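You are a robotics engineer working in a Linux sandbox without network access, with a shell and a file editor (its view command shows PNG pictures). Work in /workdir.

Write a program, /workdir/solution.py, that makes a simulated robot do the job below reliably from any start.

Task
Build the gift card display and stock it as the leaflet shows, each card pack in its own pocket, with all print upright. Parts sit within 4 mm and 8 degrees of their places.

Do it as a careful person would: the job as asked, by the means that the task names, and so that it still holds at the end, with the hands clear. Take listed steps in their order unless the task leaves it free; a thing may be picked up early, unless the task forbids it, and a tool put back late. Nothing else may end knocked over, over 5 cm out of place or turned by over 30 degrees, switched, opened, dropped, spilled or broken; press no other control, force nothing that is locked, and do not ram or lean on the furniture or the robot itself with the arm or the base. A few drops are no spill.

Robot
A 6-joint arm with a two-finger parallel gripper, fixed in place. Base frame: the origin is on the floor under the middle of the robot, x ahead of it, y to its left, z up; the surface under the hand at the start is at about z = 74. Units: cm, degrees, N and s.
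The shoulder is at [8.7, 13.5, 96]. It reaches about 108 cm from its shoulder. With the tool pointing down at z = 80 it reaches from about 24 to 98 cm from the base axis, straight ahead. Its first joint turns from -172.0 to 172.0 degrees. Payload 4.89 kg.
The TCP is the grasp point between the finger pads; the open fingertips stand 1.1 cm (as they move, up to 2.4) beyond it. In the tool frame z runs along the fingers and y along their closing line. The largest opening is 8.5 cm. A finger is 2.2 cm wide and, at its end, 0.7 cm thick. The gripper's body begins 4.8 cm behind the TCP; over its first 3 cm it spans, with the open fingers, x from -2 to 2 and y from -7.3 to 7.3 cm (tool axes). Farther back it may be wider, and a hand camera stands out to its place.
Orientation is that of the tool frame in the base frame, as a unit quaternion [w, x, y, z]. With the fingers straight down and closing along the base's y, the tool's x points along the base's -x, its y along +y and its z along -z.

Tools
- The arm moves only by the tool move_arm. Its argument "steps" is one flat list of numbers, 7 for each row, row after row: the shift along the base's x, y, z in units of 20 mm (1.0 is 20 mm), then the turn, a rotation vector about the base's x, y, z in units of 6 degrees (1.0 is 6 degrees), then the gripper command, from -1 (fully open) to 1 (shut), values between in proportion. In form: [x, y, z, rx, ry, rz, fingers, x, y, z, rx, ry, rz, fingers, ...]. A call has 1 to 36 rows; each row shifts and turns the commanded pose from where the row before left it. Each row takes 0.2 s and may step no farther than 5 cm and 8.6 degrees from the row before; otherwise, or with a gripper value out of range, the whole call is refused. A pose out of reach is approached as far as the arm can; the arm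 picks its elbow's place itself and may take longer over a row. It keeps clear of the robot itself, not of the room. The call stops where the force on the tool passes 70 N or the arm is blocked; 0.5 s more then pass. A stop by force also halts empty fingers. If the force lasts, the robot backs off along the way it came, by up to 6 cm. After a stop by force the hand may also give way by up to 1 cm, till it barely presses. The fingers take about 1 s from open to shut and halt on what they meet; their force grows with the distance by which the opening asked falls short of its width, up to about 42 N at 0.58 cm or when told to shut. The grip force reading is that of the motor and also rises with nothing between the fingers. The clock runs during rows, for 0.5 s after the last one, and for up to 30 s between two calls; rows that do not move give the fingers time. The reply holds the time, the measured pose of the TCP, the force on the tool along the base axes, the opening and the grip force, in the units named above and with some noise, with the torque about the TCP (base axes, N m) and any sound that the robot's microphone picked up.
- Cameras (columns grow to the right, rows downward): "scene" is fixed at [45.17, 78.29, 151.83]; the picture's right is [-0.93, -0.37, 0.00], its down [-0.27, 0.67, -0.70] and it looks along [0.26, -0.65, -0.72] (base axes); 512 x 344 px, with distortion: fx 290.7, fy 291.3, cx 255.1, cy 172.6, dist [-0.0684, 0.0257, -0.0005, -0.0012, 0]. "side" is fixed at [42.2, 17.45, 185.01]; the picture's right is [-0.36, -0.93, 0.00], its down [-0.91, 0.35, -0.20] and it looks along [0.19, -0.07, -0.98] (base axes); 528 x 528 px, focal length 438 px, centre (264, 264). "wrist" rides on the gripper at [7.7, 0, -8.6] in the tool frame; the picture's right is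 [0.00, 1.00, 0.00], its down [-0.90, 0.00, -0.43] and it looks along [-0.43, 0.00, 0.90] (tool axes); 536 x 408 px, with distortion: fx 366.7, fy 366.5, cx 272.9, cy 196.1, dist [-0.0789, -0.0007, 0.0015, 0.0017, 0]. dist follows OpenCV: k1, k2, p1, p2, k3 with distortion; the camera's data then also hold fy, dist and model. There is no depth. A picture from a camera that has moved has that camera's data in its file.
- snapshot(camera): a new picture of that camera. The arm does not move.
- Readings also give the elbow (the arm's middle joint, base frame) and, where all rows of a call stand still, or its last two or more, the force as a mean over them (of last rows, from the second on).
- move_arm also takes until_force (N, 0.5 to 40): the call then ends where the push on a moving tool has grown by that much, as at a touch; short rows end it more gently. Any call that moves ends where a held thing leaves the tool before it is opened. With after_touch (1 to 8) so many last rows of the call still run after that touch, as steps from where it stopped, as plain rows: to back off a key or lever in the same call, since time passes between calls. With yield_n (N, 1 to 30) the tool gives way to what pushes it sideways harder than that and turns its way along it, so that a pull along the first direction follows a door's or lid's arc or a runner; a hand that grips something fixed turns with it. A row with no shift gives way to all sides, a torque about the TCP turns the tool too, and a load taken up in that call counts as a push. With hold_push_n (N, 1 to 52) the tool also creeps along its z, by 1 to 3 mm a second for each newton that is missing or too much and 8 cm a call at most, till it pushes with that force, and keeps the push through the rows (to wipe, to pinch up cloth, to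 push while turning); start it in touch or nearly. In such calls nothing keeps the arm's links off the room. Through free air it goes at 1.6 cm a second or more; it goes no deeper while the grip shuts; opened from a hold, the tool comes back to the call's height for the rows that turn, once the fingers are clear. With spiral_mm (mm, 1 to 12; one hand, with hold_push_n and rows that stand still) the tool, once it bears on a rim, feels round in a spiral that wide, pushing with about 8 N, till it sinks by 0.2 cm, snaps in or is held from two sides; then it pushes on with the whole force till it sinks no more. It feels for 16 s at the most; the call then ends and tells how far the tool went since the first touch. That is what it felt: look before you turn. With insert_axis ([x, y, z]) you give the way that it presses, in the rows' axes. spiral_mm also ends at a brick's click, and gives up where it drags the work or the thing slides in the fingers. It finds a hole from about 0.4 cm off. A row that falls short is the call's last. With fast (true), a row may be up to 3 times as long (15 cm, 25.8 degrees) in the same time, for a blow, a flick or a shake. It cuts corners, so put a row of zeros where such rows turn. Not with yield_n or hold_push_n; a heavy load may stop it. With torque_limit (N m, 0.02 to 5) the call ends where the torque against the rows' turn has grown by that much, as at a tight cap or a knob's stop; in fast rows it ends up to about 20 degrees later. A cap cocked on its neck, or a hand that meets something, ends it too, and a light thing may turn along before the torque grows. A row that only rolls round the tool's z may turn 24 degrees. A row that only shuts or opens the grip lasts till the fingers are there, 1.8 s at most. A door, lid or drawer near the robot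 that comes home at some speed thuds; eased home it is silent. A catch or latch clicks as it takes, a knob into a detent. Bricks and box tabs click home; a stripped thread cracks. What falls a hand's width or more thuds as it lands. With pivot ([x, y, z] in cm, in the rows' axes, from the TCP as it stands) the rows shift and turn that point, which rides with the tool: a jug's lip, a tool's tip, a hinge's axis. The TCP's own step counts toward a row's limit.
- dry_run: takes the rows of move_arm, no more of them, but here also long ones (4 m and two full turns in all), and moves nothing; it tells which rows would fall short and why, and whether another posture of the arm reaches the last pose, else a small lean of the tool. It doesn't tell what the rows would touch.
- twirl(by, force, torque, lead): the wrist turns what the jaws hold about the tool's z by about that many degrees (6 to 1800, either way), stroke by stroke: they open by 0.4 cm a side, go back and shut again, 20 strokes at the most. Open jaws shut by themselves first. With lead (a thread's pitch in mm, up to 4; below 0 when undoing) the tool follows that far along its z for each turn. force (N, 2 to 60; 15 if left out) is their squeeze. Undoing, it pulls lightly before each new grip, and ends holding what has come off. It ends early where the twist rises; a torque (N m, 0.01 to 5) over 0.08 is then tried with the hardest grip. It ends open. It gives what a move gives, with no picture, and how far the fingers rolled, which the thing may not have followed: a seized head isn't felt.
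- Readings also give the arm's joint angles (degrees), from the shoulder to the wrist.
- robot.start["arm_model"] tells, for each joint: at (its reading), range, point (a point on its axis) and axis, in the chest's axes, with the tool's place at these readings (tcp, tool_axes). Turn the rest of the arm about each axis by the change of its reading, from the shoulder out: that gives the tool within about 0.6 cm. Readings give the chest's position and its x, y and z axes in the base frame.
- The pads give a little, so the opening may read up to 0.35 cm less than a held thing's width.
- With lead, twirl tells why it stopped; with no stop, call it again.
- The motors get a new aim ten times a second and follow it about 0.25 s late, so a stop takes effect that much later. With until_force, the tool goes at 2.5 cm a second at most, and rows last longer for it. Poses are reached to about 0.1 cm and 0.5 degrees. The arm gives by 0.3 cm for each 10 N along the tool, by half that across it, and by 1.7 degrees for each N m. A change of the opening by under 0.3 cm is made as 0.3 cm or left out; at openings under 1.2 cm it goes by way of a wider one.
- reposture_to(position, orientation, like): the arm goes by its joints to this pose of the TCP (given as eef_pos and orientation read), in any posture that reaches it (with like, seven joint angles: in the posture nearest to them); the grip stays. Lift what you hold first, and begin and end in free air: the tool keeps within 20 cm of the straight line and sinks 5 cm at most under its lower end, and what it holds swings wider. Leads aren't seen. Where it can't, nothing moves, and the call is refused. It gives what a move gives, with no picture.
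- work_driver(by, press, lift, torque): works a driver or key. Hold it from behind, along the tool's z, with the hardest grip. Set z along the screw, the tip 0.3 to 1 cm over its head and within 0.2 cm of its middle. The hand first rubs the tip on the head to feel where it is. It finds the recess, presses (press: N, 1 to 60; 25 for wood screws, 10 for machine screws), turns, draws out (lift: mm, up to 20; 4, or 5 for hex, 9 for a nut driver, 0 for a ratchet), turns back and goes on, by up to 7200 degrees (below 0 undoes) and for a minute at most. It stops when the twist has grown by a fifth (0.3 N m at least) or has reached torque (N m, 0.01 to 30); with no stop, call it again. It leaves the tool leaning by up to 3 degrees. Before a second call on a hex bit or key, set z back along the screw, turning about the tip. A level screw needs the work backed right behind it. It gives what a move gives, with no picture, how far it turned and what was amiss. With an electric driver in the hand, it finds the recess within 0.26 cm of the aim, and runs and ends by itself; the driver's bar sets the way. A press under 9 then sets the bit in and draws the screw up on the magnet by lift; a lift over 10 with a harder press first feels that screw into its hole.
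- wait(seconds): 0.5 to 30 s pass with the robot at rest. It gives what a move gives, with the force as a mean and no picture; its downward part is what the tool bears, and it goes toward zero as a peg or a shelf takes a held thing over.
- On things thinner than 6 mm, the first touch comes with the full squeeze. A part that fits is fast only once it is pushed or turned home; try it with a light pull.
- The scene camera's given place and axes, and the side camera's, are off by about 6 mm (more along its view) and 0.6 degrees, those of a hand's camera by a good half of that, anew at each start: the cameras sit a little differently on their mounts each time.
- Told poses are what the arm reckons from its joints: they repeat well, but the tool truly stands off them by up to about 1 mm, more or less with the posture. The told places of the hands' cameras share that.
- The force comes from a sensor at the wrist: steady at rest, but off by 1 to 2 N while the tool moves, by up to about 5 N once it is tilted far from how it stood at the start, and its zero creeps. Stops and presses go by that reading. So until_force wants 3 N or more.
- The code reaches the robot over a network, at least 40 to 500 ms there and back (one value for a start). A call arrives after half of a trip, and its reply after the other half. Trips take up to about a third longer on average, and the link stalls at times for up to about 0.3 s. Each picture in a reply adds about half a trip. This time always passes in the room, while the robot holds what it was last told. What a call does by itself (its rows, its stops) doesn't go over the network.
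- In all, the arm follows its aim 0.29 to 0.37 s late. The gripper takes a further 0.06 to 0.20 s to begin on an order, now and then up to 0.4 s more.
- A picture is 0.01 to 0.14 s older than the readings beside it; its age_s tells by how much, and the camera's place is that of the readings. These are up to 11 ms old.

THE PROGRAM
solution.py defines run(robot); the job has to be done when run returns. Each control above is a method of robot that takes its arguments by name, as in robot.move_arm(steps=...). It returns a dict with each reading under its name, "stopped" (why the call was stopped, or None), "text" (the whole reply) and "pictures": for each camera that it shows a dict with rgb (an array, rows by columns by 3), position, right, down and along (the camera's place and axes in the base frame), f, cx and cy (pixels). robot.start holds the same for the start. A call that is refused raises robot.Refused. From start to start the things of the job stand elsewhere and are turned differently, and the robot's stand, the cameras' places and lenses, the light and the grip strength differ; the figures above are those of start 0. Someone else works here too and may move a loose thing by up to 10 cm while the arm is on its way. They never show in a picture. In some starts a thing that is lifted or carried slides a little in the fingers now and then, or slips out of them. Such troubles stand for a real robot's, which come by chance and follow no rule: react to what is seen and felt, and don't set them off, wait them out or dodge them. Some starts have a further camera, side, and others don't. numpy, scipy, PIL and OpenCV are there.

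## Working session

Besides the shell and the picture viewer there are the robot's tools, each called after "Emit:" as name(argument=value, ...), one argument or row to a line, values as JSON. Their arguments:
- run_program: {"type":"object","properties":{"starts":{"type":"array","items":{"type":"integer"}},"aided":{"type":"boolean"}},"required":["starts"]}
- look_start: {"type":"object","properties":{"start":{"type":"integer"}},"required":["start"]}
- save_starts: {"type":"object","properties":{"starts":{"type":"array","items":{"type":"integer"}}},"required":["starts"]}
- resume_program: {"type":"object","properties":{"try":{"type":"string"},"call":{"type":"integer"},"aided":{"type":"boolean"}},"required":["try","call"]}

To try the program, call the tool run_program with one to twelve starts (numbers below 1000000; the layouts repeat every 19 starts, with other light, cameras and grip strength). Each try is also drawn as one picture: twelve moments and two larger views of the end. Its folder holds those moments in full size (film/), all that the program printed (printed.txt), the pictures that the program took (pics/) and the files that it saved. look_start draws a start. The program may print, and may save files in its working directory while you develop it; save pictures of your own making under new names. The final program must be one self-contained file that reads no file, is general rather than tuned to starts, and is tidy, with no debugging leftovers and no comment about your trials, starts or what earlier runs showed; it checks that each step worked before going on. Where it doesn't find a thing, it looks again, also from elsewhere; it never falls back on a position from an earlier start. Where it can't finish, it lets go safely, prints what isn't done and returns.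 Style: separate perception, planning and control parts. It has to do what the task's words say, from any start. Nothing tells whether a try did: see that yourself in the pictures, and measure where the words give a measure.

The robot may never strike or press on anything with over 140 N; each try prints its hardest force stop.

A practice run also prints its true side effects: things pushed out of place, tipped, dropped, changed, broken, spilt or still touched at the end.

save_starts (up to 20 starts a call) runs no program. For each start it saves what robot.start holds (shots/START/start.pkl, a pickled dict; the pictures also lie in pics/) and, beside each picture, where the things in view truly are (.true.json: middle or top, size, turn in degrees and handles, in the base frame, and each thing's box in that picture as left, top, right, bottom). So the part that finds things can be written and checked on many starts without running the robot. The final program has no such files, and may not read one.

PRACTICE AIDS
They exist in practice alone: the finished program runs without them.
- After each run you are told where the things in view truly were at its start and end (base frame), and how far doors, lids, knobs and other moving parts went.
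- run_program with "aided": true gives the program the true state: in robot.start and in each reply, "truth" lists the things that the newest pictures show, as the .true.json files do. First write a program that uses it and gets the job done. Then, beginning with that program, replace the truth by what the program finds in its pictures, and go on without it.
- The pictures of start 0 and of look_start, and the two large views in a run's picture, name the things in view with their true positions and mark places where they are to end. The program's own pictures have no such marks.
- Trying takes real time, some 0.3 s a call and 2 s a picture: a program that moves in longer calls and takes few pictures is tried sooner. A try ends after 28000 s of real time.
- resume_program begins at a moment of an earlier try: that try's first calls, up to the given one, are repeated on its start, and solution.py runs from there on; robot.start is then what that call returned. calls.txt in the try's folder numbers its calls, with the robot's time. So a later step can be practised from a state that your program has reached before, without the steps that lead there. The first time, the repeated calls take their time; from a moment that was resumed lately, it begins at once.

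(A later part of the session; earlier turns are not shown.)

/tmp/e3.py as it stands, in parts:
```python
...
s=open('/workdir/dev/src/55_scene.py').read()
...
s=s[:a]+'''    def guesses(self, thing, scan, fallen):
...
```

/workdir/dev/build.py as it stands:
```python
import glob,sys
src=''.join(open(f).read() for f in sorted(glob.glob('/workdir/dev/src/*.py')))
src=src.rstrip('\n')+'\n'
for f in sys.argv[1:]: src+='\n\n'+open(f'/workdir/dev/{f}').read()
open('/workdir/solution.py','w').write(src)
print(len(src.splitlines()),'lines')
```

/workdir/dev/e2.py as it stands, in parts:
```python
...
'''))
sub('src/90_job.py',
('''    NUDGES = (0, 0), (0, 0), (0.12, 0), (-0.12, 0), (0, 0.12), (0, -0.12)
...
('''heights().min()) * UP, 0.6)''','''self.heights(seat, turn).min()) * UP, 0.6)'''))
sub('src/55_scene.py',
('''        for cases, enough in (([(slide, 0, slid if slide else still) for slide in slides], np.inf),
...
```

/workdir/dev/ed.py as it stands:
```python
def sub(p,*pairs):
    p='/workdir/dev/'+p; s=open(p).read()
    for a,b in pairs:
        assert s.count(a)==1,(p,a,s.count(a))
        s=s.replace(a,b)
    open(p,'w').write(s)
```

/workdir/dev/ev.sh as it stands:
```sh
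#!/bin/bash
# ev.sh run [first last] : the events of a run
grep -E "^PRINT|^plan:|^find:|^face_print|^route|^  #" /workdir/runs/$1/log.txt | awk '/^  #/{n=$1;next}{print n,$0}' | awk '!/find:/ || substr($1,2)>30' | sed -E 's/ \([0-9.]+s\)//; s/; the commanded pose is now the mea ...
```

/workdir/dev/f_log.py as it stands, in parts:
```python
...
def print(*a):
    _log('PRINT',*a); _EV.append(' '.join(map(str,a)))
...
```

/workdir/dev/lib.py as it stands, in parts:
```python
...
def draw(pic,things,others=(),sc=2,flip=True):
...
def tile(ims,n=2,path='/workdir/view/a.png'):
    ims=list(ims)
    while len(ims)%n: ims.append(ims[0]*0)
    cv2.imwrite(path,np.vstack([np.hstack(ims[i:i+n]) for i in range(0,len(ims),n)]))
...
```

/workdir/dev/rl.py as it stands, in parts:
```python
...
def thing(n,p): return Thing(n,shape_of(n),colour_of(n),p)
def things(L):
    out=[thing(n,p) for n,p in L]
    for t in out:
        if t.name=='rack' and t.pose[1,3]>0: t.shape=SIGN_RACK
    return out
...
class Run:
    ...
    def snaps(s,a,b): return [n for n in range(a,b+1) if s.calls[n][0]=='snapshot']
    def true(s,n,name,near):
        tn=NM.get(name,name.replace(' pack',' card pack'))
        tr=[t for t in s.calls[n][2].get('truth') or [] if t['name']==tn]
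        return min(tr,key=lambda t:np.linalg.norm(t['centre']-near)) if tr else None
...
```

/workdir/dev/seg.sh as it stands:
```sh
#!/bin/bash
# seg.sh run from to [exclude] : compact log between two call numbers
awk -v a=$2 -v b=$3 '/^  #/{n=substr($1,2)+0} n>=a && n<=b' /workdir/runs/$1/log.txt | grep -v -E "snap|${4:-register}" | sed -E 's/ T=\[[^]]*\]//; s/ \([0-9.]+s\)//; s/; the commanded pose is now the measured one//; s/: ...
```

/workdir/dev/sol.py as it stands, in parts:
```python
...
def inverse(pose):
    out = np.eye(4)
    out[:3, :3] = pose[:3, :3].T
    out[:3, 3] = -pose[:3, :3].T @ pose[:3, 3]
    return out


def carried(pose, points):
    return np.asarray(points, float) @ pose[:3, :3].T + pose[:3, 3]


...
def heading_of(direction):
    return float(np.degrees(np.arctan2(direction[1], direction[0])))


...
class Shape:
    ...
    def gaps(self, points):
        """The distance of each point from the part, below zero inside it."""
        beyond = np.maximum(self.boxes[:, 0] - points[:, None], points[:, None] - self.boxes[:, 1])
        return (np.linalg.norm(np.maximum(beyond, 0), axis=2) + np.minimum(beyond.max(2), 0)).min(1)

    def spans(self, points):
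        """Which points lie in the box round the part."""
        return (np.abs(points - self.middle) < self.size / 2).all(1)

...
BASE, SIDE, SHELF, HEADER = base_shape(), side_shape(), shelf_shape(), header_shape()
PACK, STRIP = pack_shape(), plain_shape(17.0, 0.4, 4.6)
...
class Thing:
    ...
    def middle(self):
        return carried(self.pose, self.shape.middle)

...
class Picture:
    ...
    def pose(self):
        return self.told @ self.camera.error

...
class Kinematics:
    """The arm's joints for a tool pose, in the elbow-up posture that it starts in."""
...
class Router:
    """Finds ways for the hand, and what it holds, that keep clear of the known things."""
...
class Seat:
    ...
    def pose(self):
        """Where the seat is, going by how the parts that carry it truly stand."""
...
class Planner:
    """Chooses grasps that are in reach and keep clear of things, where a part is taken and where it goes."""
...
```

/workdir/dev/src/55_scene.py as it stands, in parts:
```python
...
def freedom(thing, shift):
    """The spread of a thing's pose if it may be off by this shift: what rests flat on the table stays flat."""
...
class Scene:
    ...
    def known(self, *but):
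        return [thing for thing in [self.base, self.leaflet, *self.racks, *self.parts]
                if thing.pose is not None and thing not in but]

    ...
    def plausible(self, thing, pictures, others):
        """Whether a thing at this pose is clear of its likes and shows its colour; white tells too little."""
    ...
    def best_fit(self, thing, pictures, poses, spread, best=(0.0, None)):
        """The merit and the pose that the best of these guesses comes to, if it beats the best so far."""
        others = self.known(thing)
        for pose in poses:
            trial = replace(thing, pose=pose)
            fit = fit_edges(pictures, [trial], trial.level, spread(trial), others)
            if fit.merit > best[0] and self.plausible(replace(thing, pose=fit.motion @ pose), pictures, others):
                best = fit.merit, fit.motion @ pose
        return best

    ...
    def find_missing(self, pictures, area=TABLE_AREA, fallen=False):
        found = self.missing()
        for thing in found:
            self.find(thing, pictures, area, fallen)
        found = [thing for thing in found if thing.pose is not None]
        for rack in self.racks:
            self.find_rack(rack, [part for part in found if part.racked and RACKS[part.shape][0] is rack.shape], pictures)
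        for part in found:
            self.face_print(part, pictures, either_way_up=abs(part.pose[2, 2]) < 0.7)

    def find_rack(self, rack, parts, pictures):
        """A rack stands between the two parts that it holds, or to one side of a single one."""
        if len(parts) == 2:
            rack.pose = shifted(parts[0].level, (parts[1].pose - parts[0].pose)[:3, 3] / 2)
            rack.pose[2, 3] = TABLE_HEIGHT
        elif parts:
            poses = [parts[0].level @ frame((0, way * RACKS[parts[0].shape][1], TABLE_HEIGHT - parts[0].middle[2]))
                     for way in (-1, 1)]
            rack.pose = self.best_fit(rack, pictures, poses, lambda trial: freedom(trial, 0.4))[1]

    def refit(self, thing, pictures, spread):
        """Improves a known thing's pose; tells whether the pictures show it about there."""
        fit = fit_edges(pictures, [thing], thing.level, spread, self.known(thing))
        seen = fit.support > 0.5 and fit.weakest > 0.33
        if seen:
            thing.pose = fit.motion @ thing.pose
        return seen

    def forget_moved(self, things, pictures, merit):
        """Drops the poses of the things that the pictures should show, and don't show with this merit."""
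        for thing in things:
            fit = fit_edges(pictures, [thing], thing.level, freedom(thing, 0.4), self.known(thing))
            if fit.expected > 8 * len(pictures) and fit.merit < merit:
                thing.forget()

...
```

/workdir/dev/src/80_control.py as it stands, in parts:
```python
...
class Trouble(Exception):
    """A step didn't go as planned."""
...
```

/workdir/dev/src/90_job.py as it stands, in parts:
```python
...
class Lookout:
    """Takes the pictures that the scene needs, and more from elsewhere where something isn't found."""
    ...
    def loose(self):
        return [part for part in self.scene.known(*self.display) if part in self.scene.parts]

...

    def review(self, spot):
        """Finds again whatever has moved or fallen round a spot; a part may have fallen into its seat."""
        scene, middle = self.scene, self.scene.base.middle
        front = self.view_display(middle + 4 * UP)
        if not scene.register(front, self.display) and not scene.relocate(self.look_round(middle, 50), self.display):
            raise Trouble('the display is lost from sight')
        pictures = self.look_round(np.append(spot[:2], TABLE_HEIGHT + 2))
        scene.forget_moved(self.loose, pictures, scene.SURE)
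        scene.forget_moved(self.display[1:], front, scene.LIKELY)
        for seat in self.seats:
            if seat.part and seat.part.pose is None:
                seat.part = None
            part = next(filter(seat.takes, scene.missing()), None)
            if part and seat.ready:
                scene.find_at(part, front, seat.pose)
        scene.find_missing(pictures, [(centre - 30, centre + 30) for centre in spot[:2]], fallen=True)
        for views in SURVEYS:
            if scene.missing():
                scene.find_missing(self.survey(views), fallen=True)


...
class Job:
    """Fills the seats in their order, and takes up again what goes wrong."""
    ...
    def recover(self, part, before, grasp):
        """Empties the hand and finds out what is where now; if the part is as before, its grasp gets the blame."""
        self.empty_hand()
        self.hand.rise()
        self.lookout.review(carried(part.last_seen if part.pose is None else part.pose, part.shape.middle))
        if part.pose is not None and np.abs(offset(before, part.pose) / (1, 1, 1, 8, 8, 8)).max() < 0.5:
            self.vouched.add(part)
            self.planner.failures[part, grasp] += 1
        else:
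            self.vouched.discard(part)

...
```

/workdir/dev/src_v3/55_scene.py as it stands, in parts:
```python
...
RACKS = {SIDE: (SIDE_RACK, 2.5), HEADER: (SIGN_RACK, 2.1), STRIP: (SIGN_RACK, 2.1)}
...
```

```bash
cd /workdir/dev; cat > f_thin.py <<'E'
# practice only: lets thin parts fall on purpose on their way, to exercise the rescue
_KINDS=(SIDE,HEADER,STRIP); _DROPPED=Counter(); _RNG=None; _SKIP=(PACK,); _ROWS=(4,14)
_put=Job.put
def _put_or_drop(self,seat,turn):
    global _RNG
    part,arm=self.hand.part,self.arm
    if _RNG is None: _RNG=np.random.default_rng(int(abs(part.middle[1])*1e5))
    _DROPPED[part]+=1
    if part.shape not in _KINDS or _DROPPED[part]>1: return _put(self,seat,turn)
    real=arm.robot; k=int(_RNG.integers(*_ROWS))
    class Fake:
        Refused=real.Refused
        def move_arm(s,steps,**o):
            rows=np.reshape(steps,(-1,7))[:k+2].copy(); rows[min(k-1,len(rows)-3):,6]=1-2*(arm.opening+1.6)/8.5
            arm.robot=real; real.move_arm(steps=[float(v) for v in rows.ravel()]); arm.reading=real.move_arm(steps=[0,0,0,0,0,0,1]*2)
            raise Trouble(f'PRACTICE DROP of the {part.name} in row {k} from {part.middle}')
    arm.robot=Fake()
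    try: _put(self,seat,turn)
    finally: arm.robot=real
Job.put=_put_or_drop
_ao=assembly_order
def assembly_order(base,plan): return [s for s in _ao(base,plan) if s.shape not in _SKIP]
_loose=Lookout.loose.fget
Job.ROUNDS=1; Job.MOST_ATTEMPTS=6
E
python build.py f_log.py f_thin.py
```

```text
2066 lines
```

Emit:
run_program(
  starts=[76,77,81,83,86,90],
  aided=true,
)

```text
start 76: the program ran to its end; ended at 707 s after 347 calls; force stops 0; side effects: none; picture: runs/018_start76/film.png
truly, at the start (base frame, cm): stepped side middle [82.2, -21.1, 81.9], turned -90.0 degrees; stepped side middle [87.2, -21.1, 81.9], turned -90.0 degrees; card shelf middle [49.7, 15.5, 75.6], turned 137.0 degrees; card shelf middle [59.9, 42.7, 75.6], turned -89.0 degrees; card shelf middle [72.6, 38.7, 75.6], turned 127.0 degrees; green card pack middle [90.4, -7.6, 76.7], turned -47.0 degrees; red card pack middle [67.6, -25.5, 76.7], turned -79.0 degrees; purple card pack middle [71.5, -38.2, 76.7], turned 85.0 degrees; pink card pack middle [61.3, -27.4, 76.7], turned 122.0 degrees; orange card pack middle [79.1, -33.1, 76.7], turned -162.0 degrees; blue card pack middle [54.0, -14.4, 76.7], turned -13.0 degrees; orange strip middle [86.0, 38.3, 76.8], turned -90.0 degrees; header sign middle [90.3, 38.4, 79.8], turned -90.0 degrees
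truly, at the end (base frame, cm): stepped side middle [73.2, 17.1, 82.1], turned 0.0 degrees; stepped side middle [94.5, -20.7, 75.6], turned -88.0 degrees; card shelf middle [49.7, 15.5, 75.6], turned 137.0 degrees; card shelf middle [59.9, 42.7, 75.6], turned -89.0 degrees; card shelf middle [72.1, 29.9, 75.6], turned -180.0 degrees; green card pack middle [47.7, -48.1, 76.7], turned 0.0 degrees; red card pack middle [67.6, -25.5, 76.7], turned -79.0 degrees; purple card pack middle [71.5, -38.2, 76.7], turned 85.0 degrees; pink card pack middle [61.3, -27.4, 76.7], turned 122.0 degrees; orange card pack middle [36.1, 44.9, 76.7], turned 180.0 degrees; blue card pack middle [54.0, -14.4, 76.7], turned -13.0 degrees; orange strip middle [86.0, 38.3, 76.8], turned -90.0 degrees; header sign middle [90.3, 38.4, 79.8], turned -90.0 degrees; display base middle [72.5, 7.0, 75.3], turned -90.0 degrees
3 troubles; Stopped, as all attempts are used up. Not done: right side, shelf 1, shelf 2, shelf 3, header, strip.

start 77: the program ran to its end; ended at 636 s after 292 calls; force stops 0; side effects: none; picture: runs/018_start77/film.png
truly, at the start (base frame, cm): stepped side middle [76.7, -25.8, 81.9], turned -99.0 degrees; stepped side middle [81.6, -26.6, 81.9], turned -99.0 degrees; card shelf middle [56.1, 10.0, 75.6], turned -100.0 degrees; card shelf middle [68.6, 29.0, 75.6], turned -87.0 degrees; card shelf middle [76.6, 24.4, 75.6], turned -100.0 degrees; green card pack middle [68.8, -42.8, 76.7], turned 151.0 degrees; red card pack middle [88.8, -2.4, 76.7], turned 76.0 degrees; purple card pack middle [55.4, -14.4, 76.7], turned -97.0 degrees; pink card pack middle [58.8, -37.0, 76.7], turned -112.0 degrees; orange card pack middle [69.0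, -21.6, 76.7], turned -98.0 degrees; blue card pack middle [79.5, -45.9, 76.7], turned -122.0 degrees; orange strip middle [85.0, 23.3, 76.8], turned -98.0 degrees; header sign middle [89.2, 22.8, 79.8], turned -98.0 degrees
truly, at the end (base frame, cm): stepped side middle [73.3, 7.1, 82.1], turned 0.0 degrees; stepped side middle [73.3, -13.1, 82.1], turned 0.0 degrees; card shelf middle [67.8, -3.1, 78.8], turned 90.0 degrees; card shelf middle [72.6, -3.0, 82.0], turned 90.0 degrees; card shelf middle [76.6, 24.4, 75.6], turned -100.0 degrees; green card pack middle [68.8, -42.8, 76.7], turned 151.0 degrees; red card pack middle [88.8, -2.4, 76.7], turned 76.0 degrees; purple card pack middle [55.4, -14.4, 76.7], turned -97.0 degrees; pink card pack middle [58.8, -37.0, 76.7], turned -112.0 degrees; orange card pack middle [69.0, -21.6, 76.7], turned -98.0 degrees; blue card pack middle [79.5, -45.9, 76.7], turned -122.0 degrees; orange strip middle [64.1, -3.0, 77.0], turned -90.0 degrees; header sign middle [80.1, -3.0, 91.5], turned -90.0 degrees; display base middle [72.5, -3.0, 75.3], turned -90.0 degrees; side rack middle [79.2, -26.2, 75.0], turned -99.0 degrees
6 troubles; Stopped, as all attempts are used up. Not done: shelf 3.

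start 81: the program ran to its end; ended at 665 s after 313 calls; force stops 0; side effects: none; picture: runs/018_start81/film.png
truly, at the start (base frame, cm): stepped side middle [62.7, -21.9, 81.9], turned -104.0 degrees; stepped side middle [67.6, -23.1, 81.9], turned -104.0 degrees; card shelf middle [48.9, 38.4, 75.6], turned -113.0 degrees; card shelf middle [59.0, 32.9, 75.6], turned -92.0 degrees; card shelf middle [65.6, 35.3, 75.6], turned -97.0 degrees; green card pack middle [48.1, -32.6, 76.7], turned 155.0 degrees; red card pack middle [48.0, 10.6, 76.7], turned -50.0 degrees; purple card pack middle [58.8, -42.2, 76.7], turned 61.0 degrees; pink card pack middle [75.7, -35.9, 76.7], turned -61.0 degrees; orange card pack middle [67.6, -43.2, 76.7], turned -136.0 degrees; blue card pack middle [45.0, -6.9, 76.7], turned 107.0 degrees; orange strip middle [72.1, 33.7, 76.8], turned -92.0 degrees; header sign middle [76.4, 33.6, 79.8], turned -92.0 degrees; side rack middle [65.1, -22.5, 75.0], turned -104.0 degrees; display base middle [62.5, 2.0, 75.3], turned -90.0 degrees
truly, at the end (base frame, cm): stepped side middle [63.3, 12.1, 82.1], turned 0.0 degrees; stepped side middle [63.3, -8.1, 82.1], turned 0.0 degrees; card shelf middle [57.8, 2.1, 78.8], turned -90.0 degrees; card shelf middle [62.6, 2.1, 82.0], turned -90.0 degrees; card shelf middle [67.4, 1.9, 85.2], turned 90.0 degrees; green card pack middle [48.1, -32.6, 76.7], turned 155.0 degrees; red card pack middle [48.0, 10.6, 76.7], turned -50.0 degrees; purple card pack middle [58.8, -42.2, 76.7], turned 61.0 degrees; pink card pack middle [75.7, -35.9, 76.7], turned -61.0 degrees; orange card pack middle [67.6, -43.2, 76.7], turned -136.0 degrees; blue card pack middle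 [45.0, -6.9, 76.7], turned 107.0 degrees; orange strip middle [54.1, 2.0, 77.0], turned 90.0 degrees; header sign middle [70.1, 2.0, 91.5], turned -90.0 degrees; display base middle [62.5, 2.0, 75.3], turned -90.0 degrees; side rack middle [65.1, -22.5, 75.0], turned -104.0 degrees; leaflet middle [84.2, -7.0, 87.3], turned -92.0 degrees
4 troubles; The display is built and stocked.

start 83: the program ran to its end; ended at 719 s after 315 calls; force stops 0; side effects: none; picture: runs/018_start83/film.png
truly, at the start (base frame, cm): stepped side middle [69.5, -30.6, 81.9], turned -110.0 degrees; stepped side middle [74.2, -32.3, 81.9], turned -110.0 degrees; card shelf middle [43.5, 9.5, 75.6], turned -60.0 degrees; card shelf middle [55.7, 23.7, 75.6], turned -88.0 degrees; card shelf middle [67.9, 27.1, 75.6], turned -95.0 degrees; green card pack middle [85.8, -35.1, 76.7], turned -112.0 degrees; red card pack middle [78.0, -12.4, 76.7], turned 87.0 degrees; purple card pack middle [53.2, -39.1, 76.7], turned -146.0 degrees; pink card pack middle [68.7, -46.1, 76.7], turned 22.0 degrees; orange card pack middle [76.0, 0.5, 76.7], turned 84.0 degrees; blue card pack middle [57.0, -28.4, 76.7], turned 33.0 degrees; orange strip middle [74.6, 18.4, 76.8], turned -91.0 degrees; header sign middle [78.9, 18.4, 79.8], turned -91.0 degrees; side rack middle [71.9, -31.4, 75.0], turned -110.0 degrees; display base middle [62.5, -3.0, 75.3], turned -90.0 degrees
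truly, at the end (base frame, cm): stepped side middle [63.3, 7.1, 82.1], turned 0.0 degrees; stepped side middle [63.3, -13.1, 82.1], turned 0.0 degrees; card shelf middle [57.8, -3.1, 78.8], turned -90.0 degrees; card shelf middle [62.6, -3.1, 82.0], turned -90.0 degrees; card shelf middle [67.4, -3.1, 85.2], turned 90.0 degrees; green card pack middle [85.8, -35.1, 76.7], turned -112.0 degrees; red card pack middle [78.0, -12.4, 76.7], turned 87.0 degrees; purple card pack middle [53.2, -39.1, 76.7], turned -146.0 degrees; pink card pack middle [68.7, -46.1, 76.7], turned 22.0 degrees; orange card pack middle [44.9, 30.0, 76.7], turned -1.0 degrees; blue card pack middle [57.0, -28.4, 76.7], turned 33.0 degrees; orange strip middle [69.9, 18.7, 74.2], turned -90.0 degrees; header sign middle [70.1, -3.0, 91.5], turned -90.0 degrees; display base middle [62.5, -3.0, 75.3], turned -90.0 degrees; sign rack middle [76.8, 18.4, 75.0], turned -91.0 degrees; side rack middle [71.9, -31.4, 75.0], turned -110.0 degrees
5 troubles; Stopped, as all attempts are used up. Not done: strip.

start 86: the program ran to its end; ended at 660 s after 304 calls; force stops 0; side effects: none; picture: runs/018_start86/film.png
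truly, at the start (base frame, cm): stepped side middle [76.4, -32.1, 81.9], turned -94.0 degrees; stepped side middle [81.4, -32.4, 81.9], turned -94.0 degrees; card shelf middle [49.2, 15.2, 75.6], turned -110.0 degrees; card shelf middle [63.0, 25.7, 75.6], turned -104.0 degrees; card shelf middle [72.3, 25.0, 75.6], turned -85.0 degrees; green card pack middle [76.5, -20.3, 76.7], turned 166.0 degrees; red card pack middle [66.0, -21.4, 76.7], turned -154.0 degrees; purple card pack middle [54.4, -39.7, 76.7], turned -53.0 degrees; pink card pack middle [65.3, -32.3, 76.7], turned 92.0 degrees; orange card pack middle [79.5, -47.0, 76.7], turned 123.0 degrees; blue card pack middle [54.2, -23.4, 76.7], turned 110.0 degrees; orange strip middle [79.2, 28.9, 76.8], turned -95.0 degrees; header sign middle [83.5, 28.5, 79.8], turned -95.0 degrees
truly, at the end (base frame, cm): stepped side middle [68.2, 7.1, 82.1], turned 0.0 degrees; stepped side middle [68.3, -13.1, 82.1], turned 0.0 degrees; card shelf middle [62.7, -3.1, 78.8], turned 90.0 degrees; card shelf middle [67.5, -3.1, 82.0], turned 90.0 degrees; card shelf middle [72.3, -3.0, 85.2], turned -90.0 degrees; green card pack middle [76.4, -20.0, 76.7], turned 163.0 degrees; red card pack middle [65.9, -21.4, 76.7], turned -154.0 degrees; purple card pack middle [54.4, -39.7, 76.7], turned -53.0 degrees; pink card pack middle [61.5, -32.0, 74.8], turned 90.0 degrees; orange card pack middle [79.5, -47.0, 76.7], turned 123.0 degrees; blue card pack middle [54.2, -23.4, 76.7], turned 110.0 degrees; orange strip middle [59.1, -3.0, 77.0], turned -90.0 degrees; header sign middle [81.5, 6.7, 75.7], turned -96.0 degrees; display base middle [67.5, -3.0, 75.3], turned -90.0 degrees
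7 troubles; Stopped, as all attempts are used up. Not done: header.

start 90: the program ran to its end; ended at 575 s after 286 calls; force stops 0; side effects: none; picture: runs/018_start90/film.png
truly, at the start (base frame, cm): stepped side middle [80.0, -36.2, 81.9], turned -64.0 degrees; stepped side middle [84.5, -33.9, 81.9], turned -64.0 degrees; card shelf middle [44.8, 11.4, 75.6], turned -123.0 degrees; card shelf middle [64.6, 28.9, 75.6], turned -69.0 degrees; card shelf middle [87.8, 1.8, 75.6], turned 91.0 degrees; green card pack middle [41.8, -28.6, 76.7], turned 46.0 degrees; red card pack middle [56.8, -22.5, 76.7], turned -111.0 degrees; purple card pack middle [42.3, -11.2, 76.7], turned -60.0 degrees; pink card pack middle [70.5, -47.0, 76.7], turned -84.0 degrees; orange card pack middle [70.2, -23.8, 76.7], turned 98.0 degrees; blue card pack middle [59.0, -45.4, 76.7], turned 87.0 degrees; orange strip middle [82.7, 28.6, 76.8], turned -89.0 degrees; header sign middle [87.0, 28.7, 79.8], turned -89.0 degrees
truly, at the end (base frame, cm): stepped side middle [68.2, 7.0, 82.1], turned 0.0 degrees; stepped side middle [68.3, -13.1, 82.1], turned 0.0 degrees; card shelf middle [62.7, -3.1, 78.8], turned 90.0 degrees; card shelf middle [67.5, -3.0, 82.0], turned -90.0 degrees; card shelf middle [72.3, -2.9, 85.2], turned -90.0 degrees; green card pack middle [41.8, -28.6, 76.7], turned 46.0 degrees; red card pack middle [56.8, -22.5, 76.7], turned -111.0 degrees; purple card pack middle [42.3, -11.2, 76.7], turned -60.0 degrees; pink card pack middle [70.5, -47.0, 76.7], turned -84.0 degrees; orange card pack middle [70.3, -23.8, 76.7], turned 99.0 degrees; blue card pack middle [59.0, -45.4, 76.7], turned 87.0 degrees; orange strip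 middle [59.1, -3.1, 77.0], turned -90.0 degrees; header sign middle [82.4, 6.0, 75.5], turned -86.0 degrees; display base middle [67.5, -3.0, 75.3], turned -90.0 degrees
6 troubles; Stopped, as all attempts are used up. Not done: header.
```

```bash
cd /workdir/dev; for r in 76 77 81 83 86 90; do echo == $r; ./ev.sh 018_start$r | grep -v -E "shelf [0-9] tilt 0|built and|face_print|-> (left|right) side tilt [0-3] |header tilt [0-3] |strip tilt [0-3] " | sed -E 's/PRINT //; s/PRACTICE //; s/ from .*//; s/ tips.* roll/ roll/; s/ sup.*//' | cut -c1-100; done
```

```text
== 76
#37 DROP of the side in row 9
#48 find: side at [81.6 -13.9 78.2] up [-0. -0.8 0.5]
#90 DROP of the side in row 4
#101 plan: green -> free spot tilt 0 roll 0
#133 plan: orange -> free spot tilt 0 roll 0
#162 plan: NONE
#162 no grasp is found for the right side.
#172 plan: shelf -> free spot tilt 0 roll 0
#198 plan: shelf -> free spot tilt 0 roll 0
#224 plan: shelf -> free spot tilt 0 roll 0
#253 plan: shelf -> free spot tilt 0 roll 0
#279 plan: shelf -> free spot tilt 0 roll 0
#312 plan: shelf -> free spot tilt 0 roll 0
#347 Stopped, as all attempts are used up. Not done: right side, shelf 1, shelf 2, shelf 3, header, 
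== 77
#37 DROP of the side in row 13
#48 find: side at [74.6 -8.4 84.1] up [0. 0. 1.]
#85 DROP of the side in row 6
#96 find: strip at [84.4 23.5 76.9] up [0. 0.0 1. ]
#96 find: side at [81.6 -26.2 82.0] up [-0. 0.0 1. ]
#175 plan: NONE
#175 no grasp is found for the shelf 3.
#185 plan: NONE
#185 no grasp is found for the shelf 3.
#206 DROP of the header in row 6
#217 plan: header -> header tilt 5 roll 0
#250 DROP of the strip in row 4
#292 Stopped, as all attempts are used up. Not done: shelf 3.
== 81
#37 DROP of the side in row 7
#48 find: side at [62.9 -21.0 82.0] up [-0. 0. 1.]
#87 DROP of the side in row 12
#98 find: side at [58.6 -19.6 76.8] up [-0.0 1. 0.0]
#98 plan: side -> right side tilt 45 roll 0
#199 DROP of the header in row 7
#210 plan: header -> header tilt 5 roll 0
#243 DROP of the strip in row 12
#254 plan: strip -> slot of the strip tilt 60 roll 0
#281 plan: strip -> strip tilt 45 roll 0
== 83
#37 DROP of the side in row 9
#48 find: side at [67.9 -22.2 83.8] up [-0.0 0. 1. ]
#85 DROP of the side in row 10
#96 find: side at [71.2 -27.0 83.5] up [0. 0. 1.]
#211 DROP of the header in row 7
#222 plan: header -> header tilt 5 roll 0
#255 DROP of the strip in row 10
#266 plan: orange -> free spot tilt 0 roll -11
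#297 plan: NONE
#297 no grasp is found for the strip.
#315 Stopped, as all attempts are used up. Not done: strip.
== 86
#37 DROP of the side in row 13
#48 find: side at [72.1 -12.5 84.1] up [0. -0. 1.]
#81 DROP of the side in row 11
#92 find: side at [67.9 -29.2 77.7] up [-0.2 0.9 -0.1]
#92 find: pink at [61.4 -32.0 74.8] up [0. 1. 0.]
#92 plan: side -> right side tilt 57 roll 6
#104 the side is not held as it should be.
#114 plan: side -> right side tilt 56 roll 0
#220 DROP of the header in row 13
#231 plan: NONE
#231 no grasp is found for the header.
#241 plan: NONE
#241 no grasp is found for the header.
#262 DROP of the strip in row 4
#304 Stopped, as all attempts are used up. Not done: header.
== 90
#37 DROP of the side in row 7
#48 find: side at [79.9 -35.9 82.0] up [0. -0. 1.]
#48 plan: side -> left side tilt 15 roll 0
#83 DROP of the side in row 10
#94 find: side at [73.4 -21.3 81.5] up [0. 0. 1.]
#199 DROP of the header in row 13
#210 plan: NONE
#210 no grasp is found for the header.
#220 plan: NONE
#220 no grasp is found for the header.
#241 DROP of the strip in row 4
#286 Stopped, as all attempts are used up. Not done: header.
```

```bash
cd /workdir/dev; cat > t27.py <<'E'
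# the review pictures after a call, with the found pose of a part
from rl import *
ims=[]
for a in sys.argv[1:]:
    r,n,name=a.split(':'); n=int(n); R=Run(r)
    f=[f for f in R.fits if f[0]<=n and f[2].startswith(name)][-1]; th=thing(f[2],f[3]) if f[3] is not None else None
    if th: t=R.true(f[0],f[2],th.middle); print(a,f[0],f[1],th.middle,th.pose[2,:3],np.round(th.heights,1),t and (t['centre'],t['foot_top_z']))
    pic=R.pic(R.snaps(n-8,n)[-2])
    ims.append(cv2.resize(draw(pic,[th] if th else [],things(f[4])),None,fx=0.45,fy=0.45,interpolation=cv2.INTER_AREA))
tile(ims,3)
E
OMP_NUM_THREADS=1 python t27.py 018_start76:101:side 018_start83:266:strip 018_start86:231:header 018_start90:210:header 018_start77:185:shelf 018_start86:92:side
```

```text
018_start76:101:side 101 find [ 94.486 -20.542  75.637] [-0.016 -0.99  -0.139] [0.1 3.2] ([94.5, -20.7, 75.6], [74.0, 77.2])
018_start83:266:strip 266 find [69.88  18.679 74.301] [ 0.  1. -0.] [0.1 0.5] ([69.9, 18.7, 74.2], [74.0, 74.4])
018_start86:231:header 231 find [81.382  6.72  75.822] [0.024 0.966 0.259] [0.  3.7] ([81.5, 6.7, 75.7], [73.9, 77.5])
018_start90:210:header 210 find [82.362  5.964 75.635] [-0.001  0.964  0.266] [0.  3.2] ([82.4, 6.0, 75.5], [74.0, 77.1])
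018_start77:185:shelf 175 at [72.567 -2.835 82.145] [0.012 0.012 1.   ] [6.4 9.9] ([72.6, -3.0, 82.0], [80.4, 83.6])
018_start86:92:side 92 find [ 67.938 -29.228  77.733] [-0.224  0.957 -0.183] [0.3 7.2] ([68.0, -29.2, 77.7], [74.2, 81.2])
```

View /workdir/view/a.png

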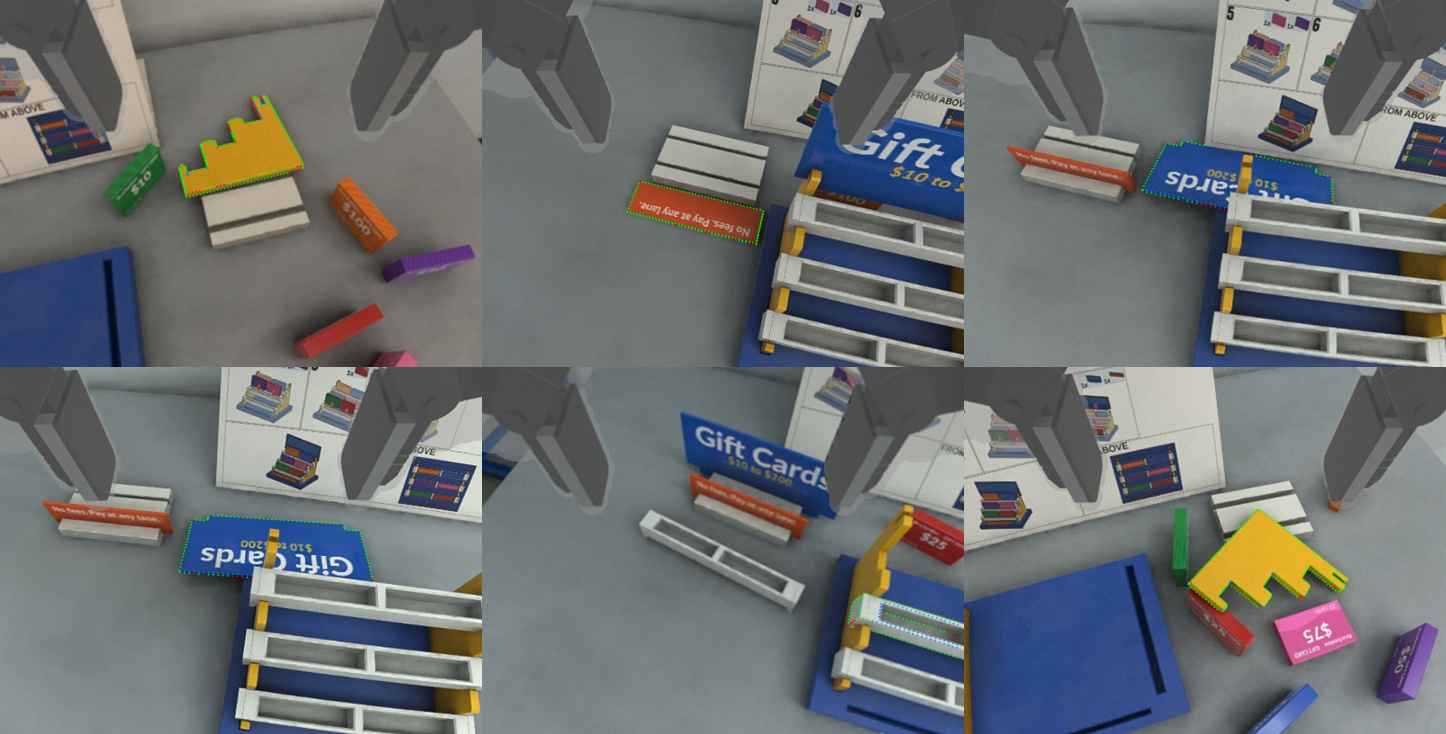

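```bash
cd /workdir/dev; cat > t28.py <<'E'
from rl import *
R=Run('018_start77'); P=Planner(Router(Kinematics(R.start)))
f=[f for f in R.fits if f[0]<=175][-1]; T=things(f[4])+[thing(f[2],f[3])]
for t in T:
    if t.name in('shelf','rack','strip','header','side'): print(t.name,t.middle,t.pose[2,:3],heading_of(t.pose[:3,0]))
for f in R.fits:
    if f[2] in('shelf','strip') and f[1]=='find': print(f[0],f[2],None if f[3] is None else thing(f[2],f[3]).middle)
E
OMP_NUM_THREADS=1 python t28.py; ./seg.sh 018_start77 86 96 'move_arm' | grep -v '^ #' | cut -c1-140; grep -E "^find: (shelf|strip)" ../runs/018_start77/log.txt | head -4
```

```text
rack [ 79.206 -26.057  75.053] [-0.  0.  1.] -99.40372300386495
rack [81.919 24.065 75.   ] [-0. -0.  1.] -101.92053503794936
header [89.302 22.879 79.843] [-0.001  0.049  0.999] -97.5567540405886
strip [84.427 23.587 76.96 ] [0.001 0.037 0.999] -100.20474684229822
side [73.32   7.193 82.233] [0.003 0.003 1.   ] -0.06798824791333669
side [ 73.387 -13.037  82.181] [ 0.001 -0.008  1.   ] 0.042042067293826466
shelf [67.753 -3.025 78.956] [0.    0.009 1.   ] -90.00454046726706
shelf [76.693 24.486 75.702] [-0. -0.  1.] -100.36104641885117
shelf [72.567 -2.835 82.145] [0.012 0.012 1.   ] -90.62743863806445
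26 strip [85.039 23.444 76.96 ]
26 shelf [68.64  29.065 75.712]
26 shelf [56.106 10.068 75.661]
26 shelf [76.693 24.486 75.702]
96 strip [84.427 23.587 76.96 ]
217 strip [84.993 23.422 76.83 ]
261 strip [84.941 23.293 76.842]
register: True [-0.02 0.01 -0.06 -0.01 0 -0.01] sup 0.84 weak 0.76 of 310 n1
find_at: == side None sup 0.22 weak 0.13 of 175 n26
find_at: == strip None sup 0.34 weak 0.37 of 68 n26
find: strip at [84.43 23.59 76.96] up [0. 0.04 1. ] sup 0.67 weak 0.70 of 4 n9
find: side at [81.67 -26.22 82.01] up [0 0.01 1. ] sup 0.82 weak 0.74 of 499 n4
plan: side -> right side tilt 0 tips [-1.65 0 -7.9 0 0 -180. ] roll 0 open 2.8 back 4.0 lift 2.3
find: strip at [85.04 23.44 76.96] up [0.   0.04 1.  ] sup 0.73 weak 0.66 of 371 n4 (1.2s)
find: shelf at [68.64 29.06 75.71] up [-0. -0.  1.] sup 0.75 weak 0.74 of 669 n4 (2.5s)
find: shelf at [56.11 10.07 75.66] up [-0.  0.  1.] sup 0.73 weak 0.73 of 955 n4 (2.7s)
find: shelf at [76.69 24.49 75.7 ] up [-0. -0.  1.] sup 0.72 weak 0.70 of 805 n4 (2.6s)
```

```bash
cd /workdir/dev; cat > e3.py <<'E'
from ed import sub
sub('src/55_scene.py',
('''            if fit.merit > best[0] and self.plausible(replace(thing, pose=fit.motion @ pose), pictures, others):
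                best = fit.merit, fit.motion @ pose
''','''            trial.pose = fit.motion @ pose
            if fit.merit > best[0] and fit.expected > 11 and self.plausible(trial, pictures, others):
                best = fit.merit, trial.pose
'''),
('''        for rack in self.racks:
            self.find_rack(rack, [part for part in found if part.racked and RACKS[part.shape][0] is rack.shape], pictures)
''','''        for rack in self.racks:
            self.find_rack(rack, pictures)
'''),
('''    def find_rack(self, rack, parts, pictures):
        """A rack stands between the two parts that it holds, or to one side of a single one."""
        if len(parts) == 2:
''','''    def find_rack(self, rack, pictures):
        """A rack stands between the two parts that it holds, or to one side of a single one."""
        parts = [part for part in self.known() if part.racked and RACKS[part.shape][0] is rack.shape]
        if rack.pose is not None and all(abs(rack.shape.gaps(carried(inverse(rack.pose), [part.pose[:3, 3]]))[0] + 0.5)
                                         < 0.4 for part in parts):
            self.refit(rack, pictures, freedom(rack, 0.8))
        elif len(parts) == 2:
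'''))
s=open('src/55_scene.py').read()
s=s.replace('''        if rack.pose is not None and all(abs(rack.shape.gaps(carried(inverse(rack.pose), [part.pose[:3, 3]]))[0] + 0.5)
                                         < 0.4 for part in parts):
''','''        feet = np.reshape([part.pose[:3, 3] for part in parts], (-1, 3))
        if rack.pose is not None and rack.shape.spans(carried(inverse(rack.pose), feet)).all():
''')
open('src/55_scene.py','w').write(s)
sub('src/90_job.py',
('''    def review(self, spot):
        """Finds again whatever has moved or fallen round a spot; a part may have fallen into its seat."""
''','''    def review(self, spot, *suspects):
        """Finds again whatever has moved or fallen round a spot; a part may have fallen into its seat."""
'''),
('''        scene.forget_moved(self.loose, pictures, scene.SURE)
''','''        scene.forget_moved([part for part in self.loose if part in suspects], pictures, scene.SURE)
        scene.forget_moved(self.loose, pictures, scene.LIKELY)
'''),
('''part.shape.middle))
''','''part.shape.middle), part)
'''))
E
PYTHONPATH=. python e3.py; grep -h "left the tool" ../runs/0{09,10,11,12,16}*/log.txt | grep "^  #" | grep -oE "in row [0-9]+" | awk '{print $3}' | sort -n | tr '\n' ' '; echo; (OMP_NUM_THREADS=1 timeout 550 python t15.py pack 1 > o1.txt &  OMP_NUM_THREADS=1 timeout 550 python t15.py shelf 1 > o2.txt; wait); cat o1.txt o2.txt | cut -c1-150
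```

```text
1 4 5 5 6 6 6 6 6 6 6 6 7 7 7 7 7 7 7 8 8 8 8 10 12 16 22 
20 30>45>45>45r-16 | 45r6>30 | 45>45 | 45>45 | 30>45 | 18>45 42s
21 45>45 | 45>45 | 45>45 | 30>45 | 45>45 | 30>45 27s
20 45>60 | 45>60 | 45>60 51s
21 45>60 | 45>60 | 45>60 42s
22 45>60 | 45>60 | 45>60 60s
```

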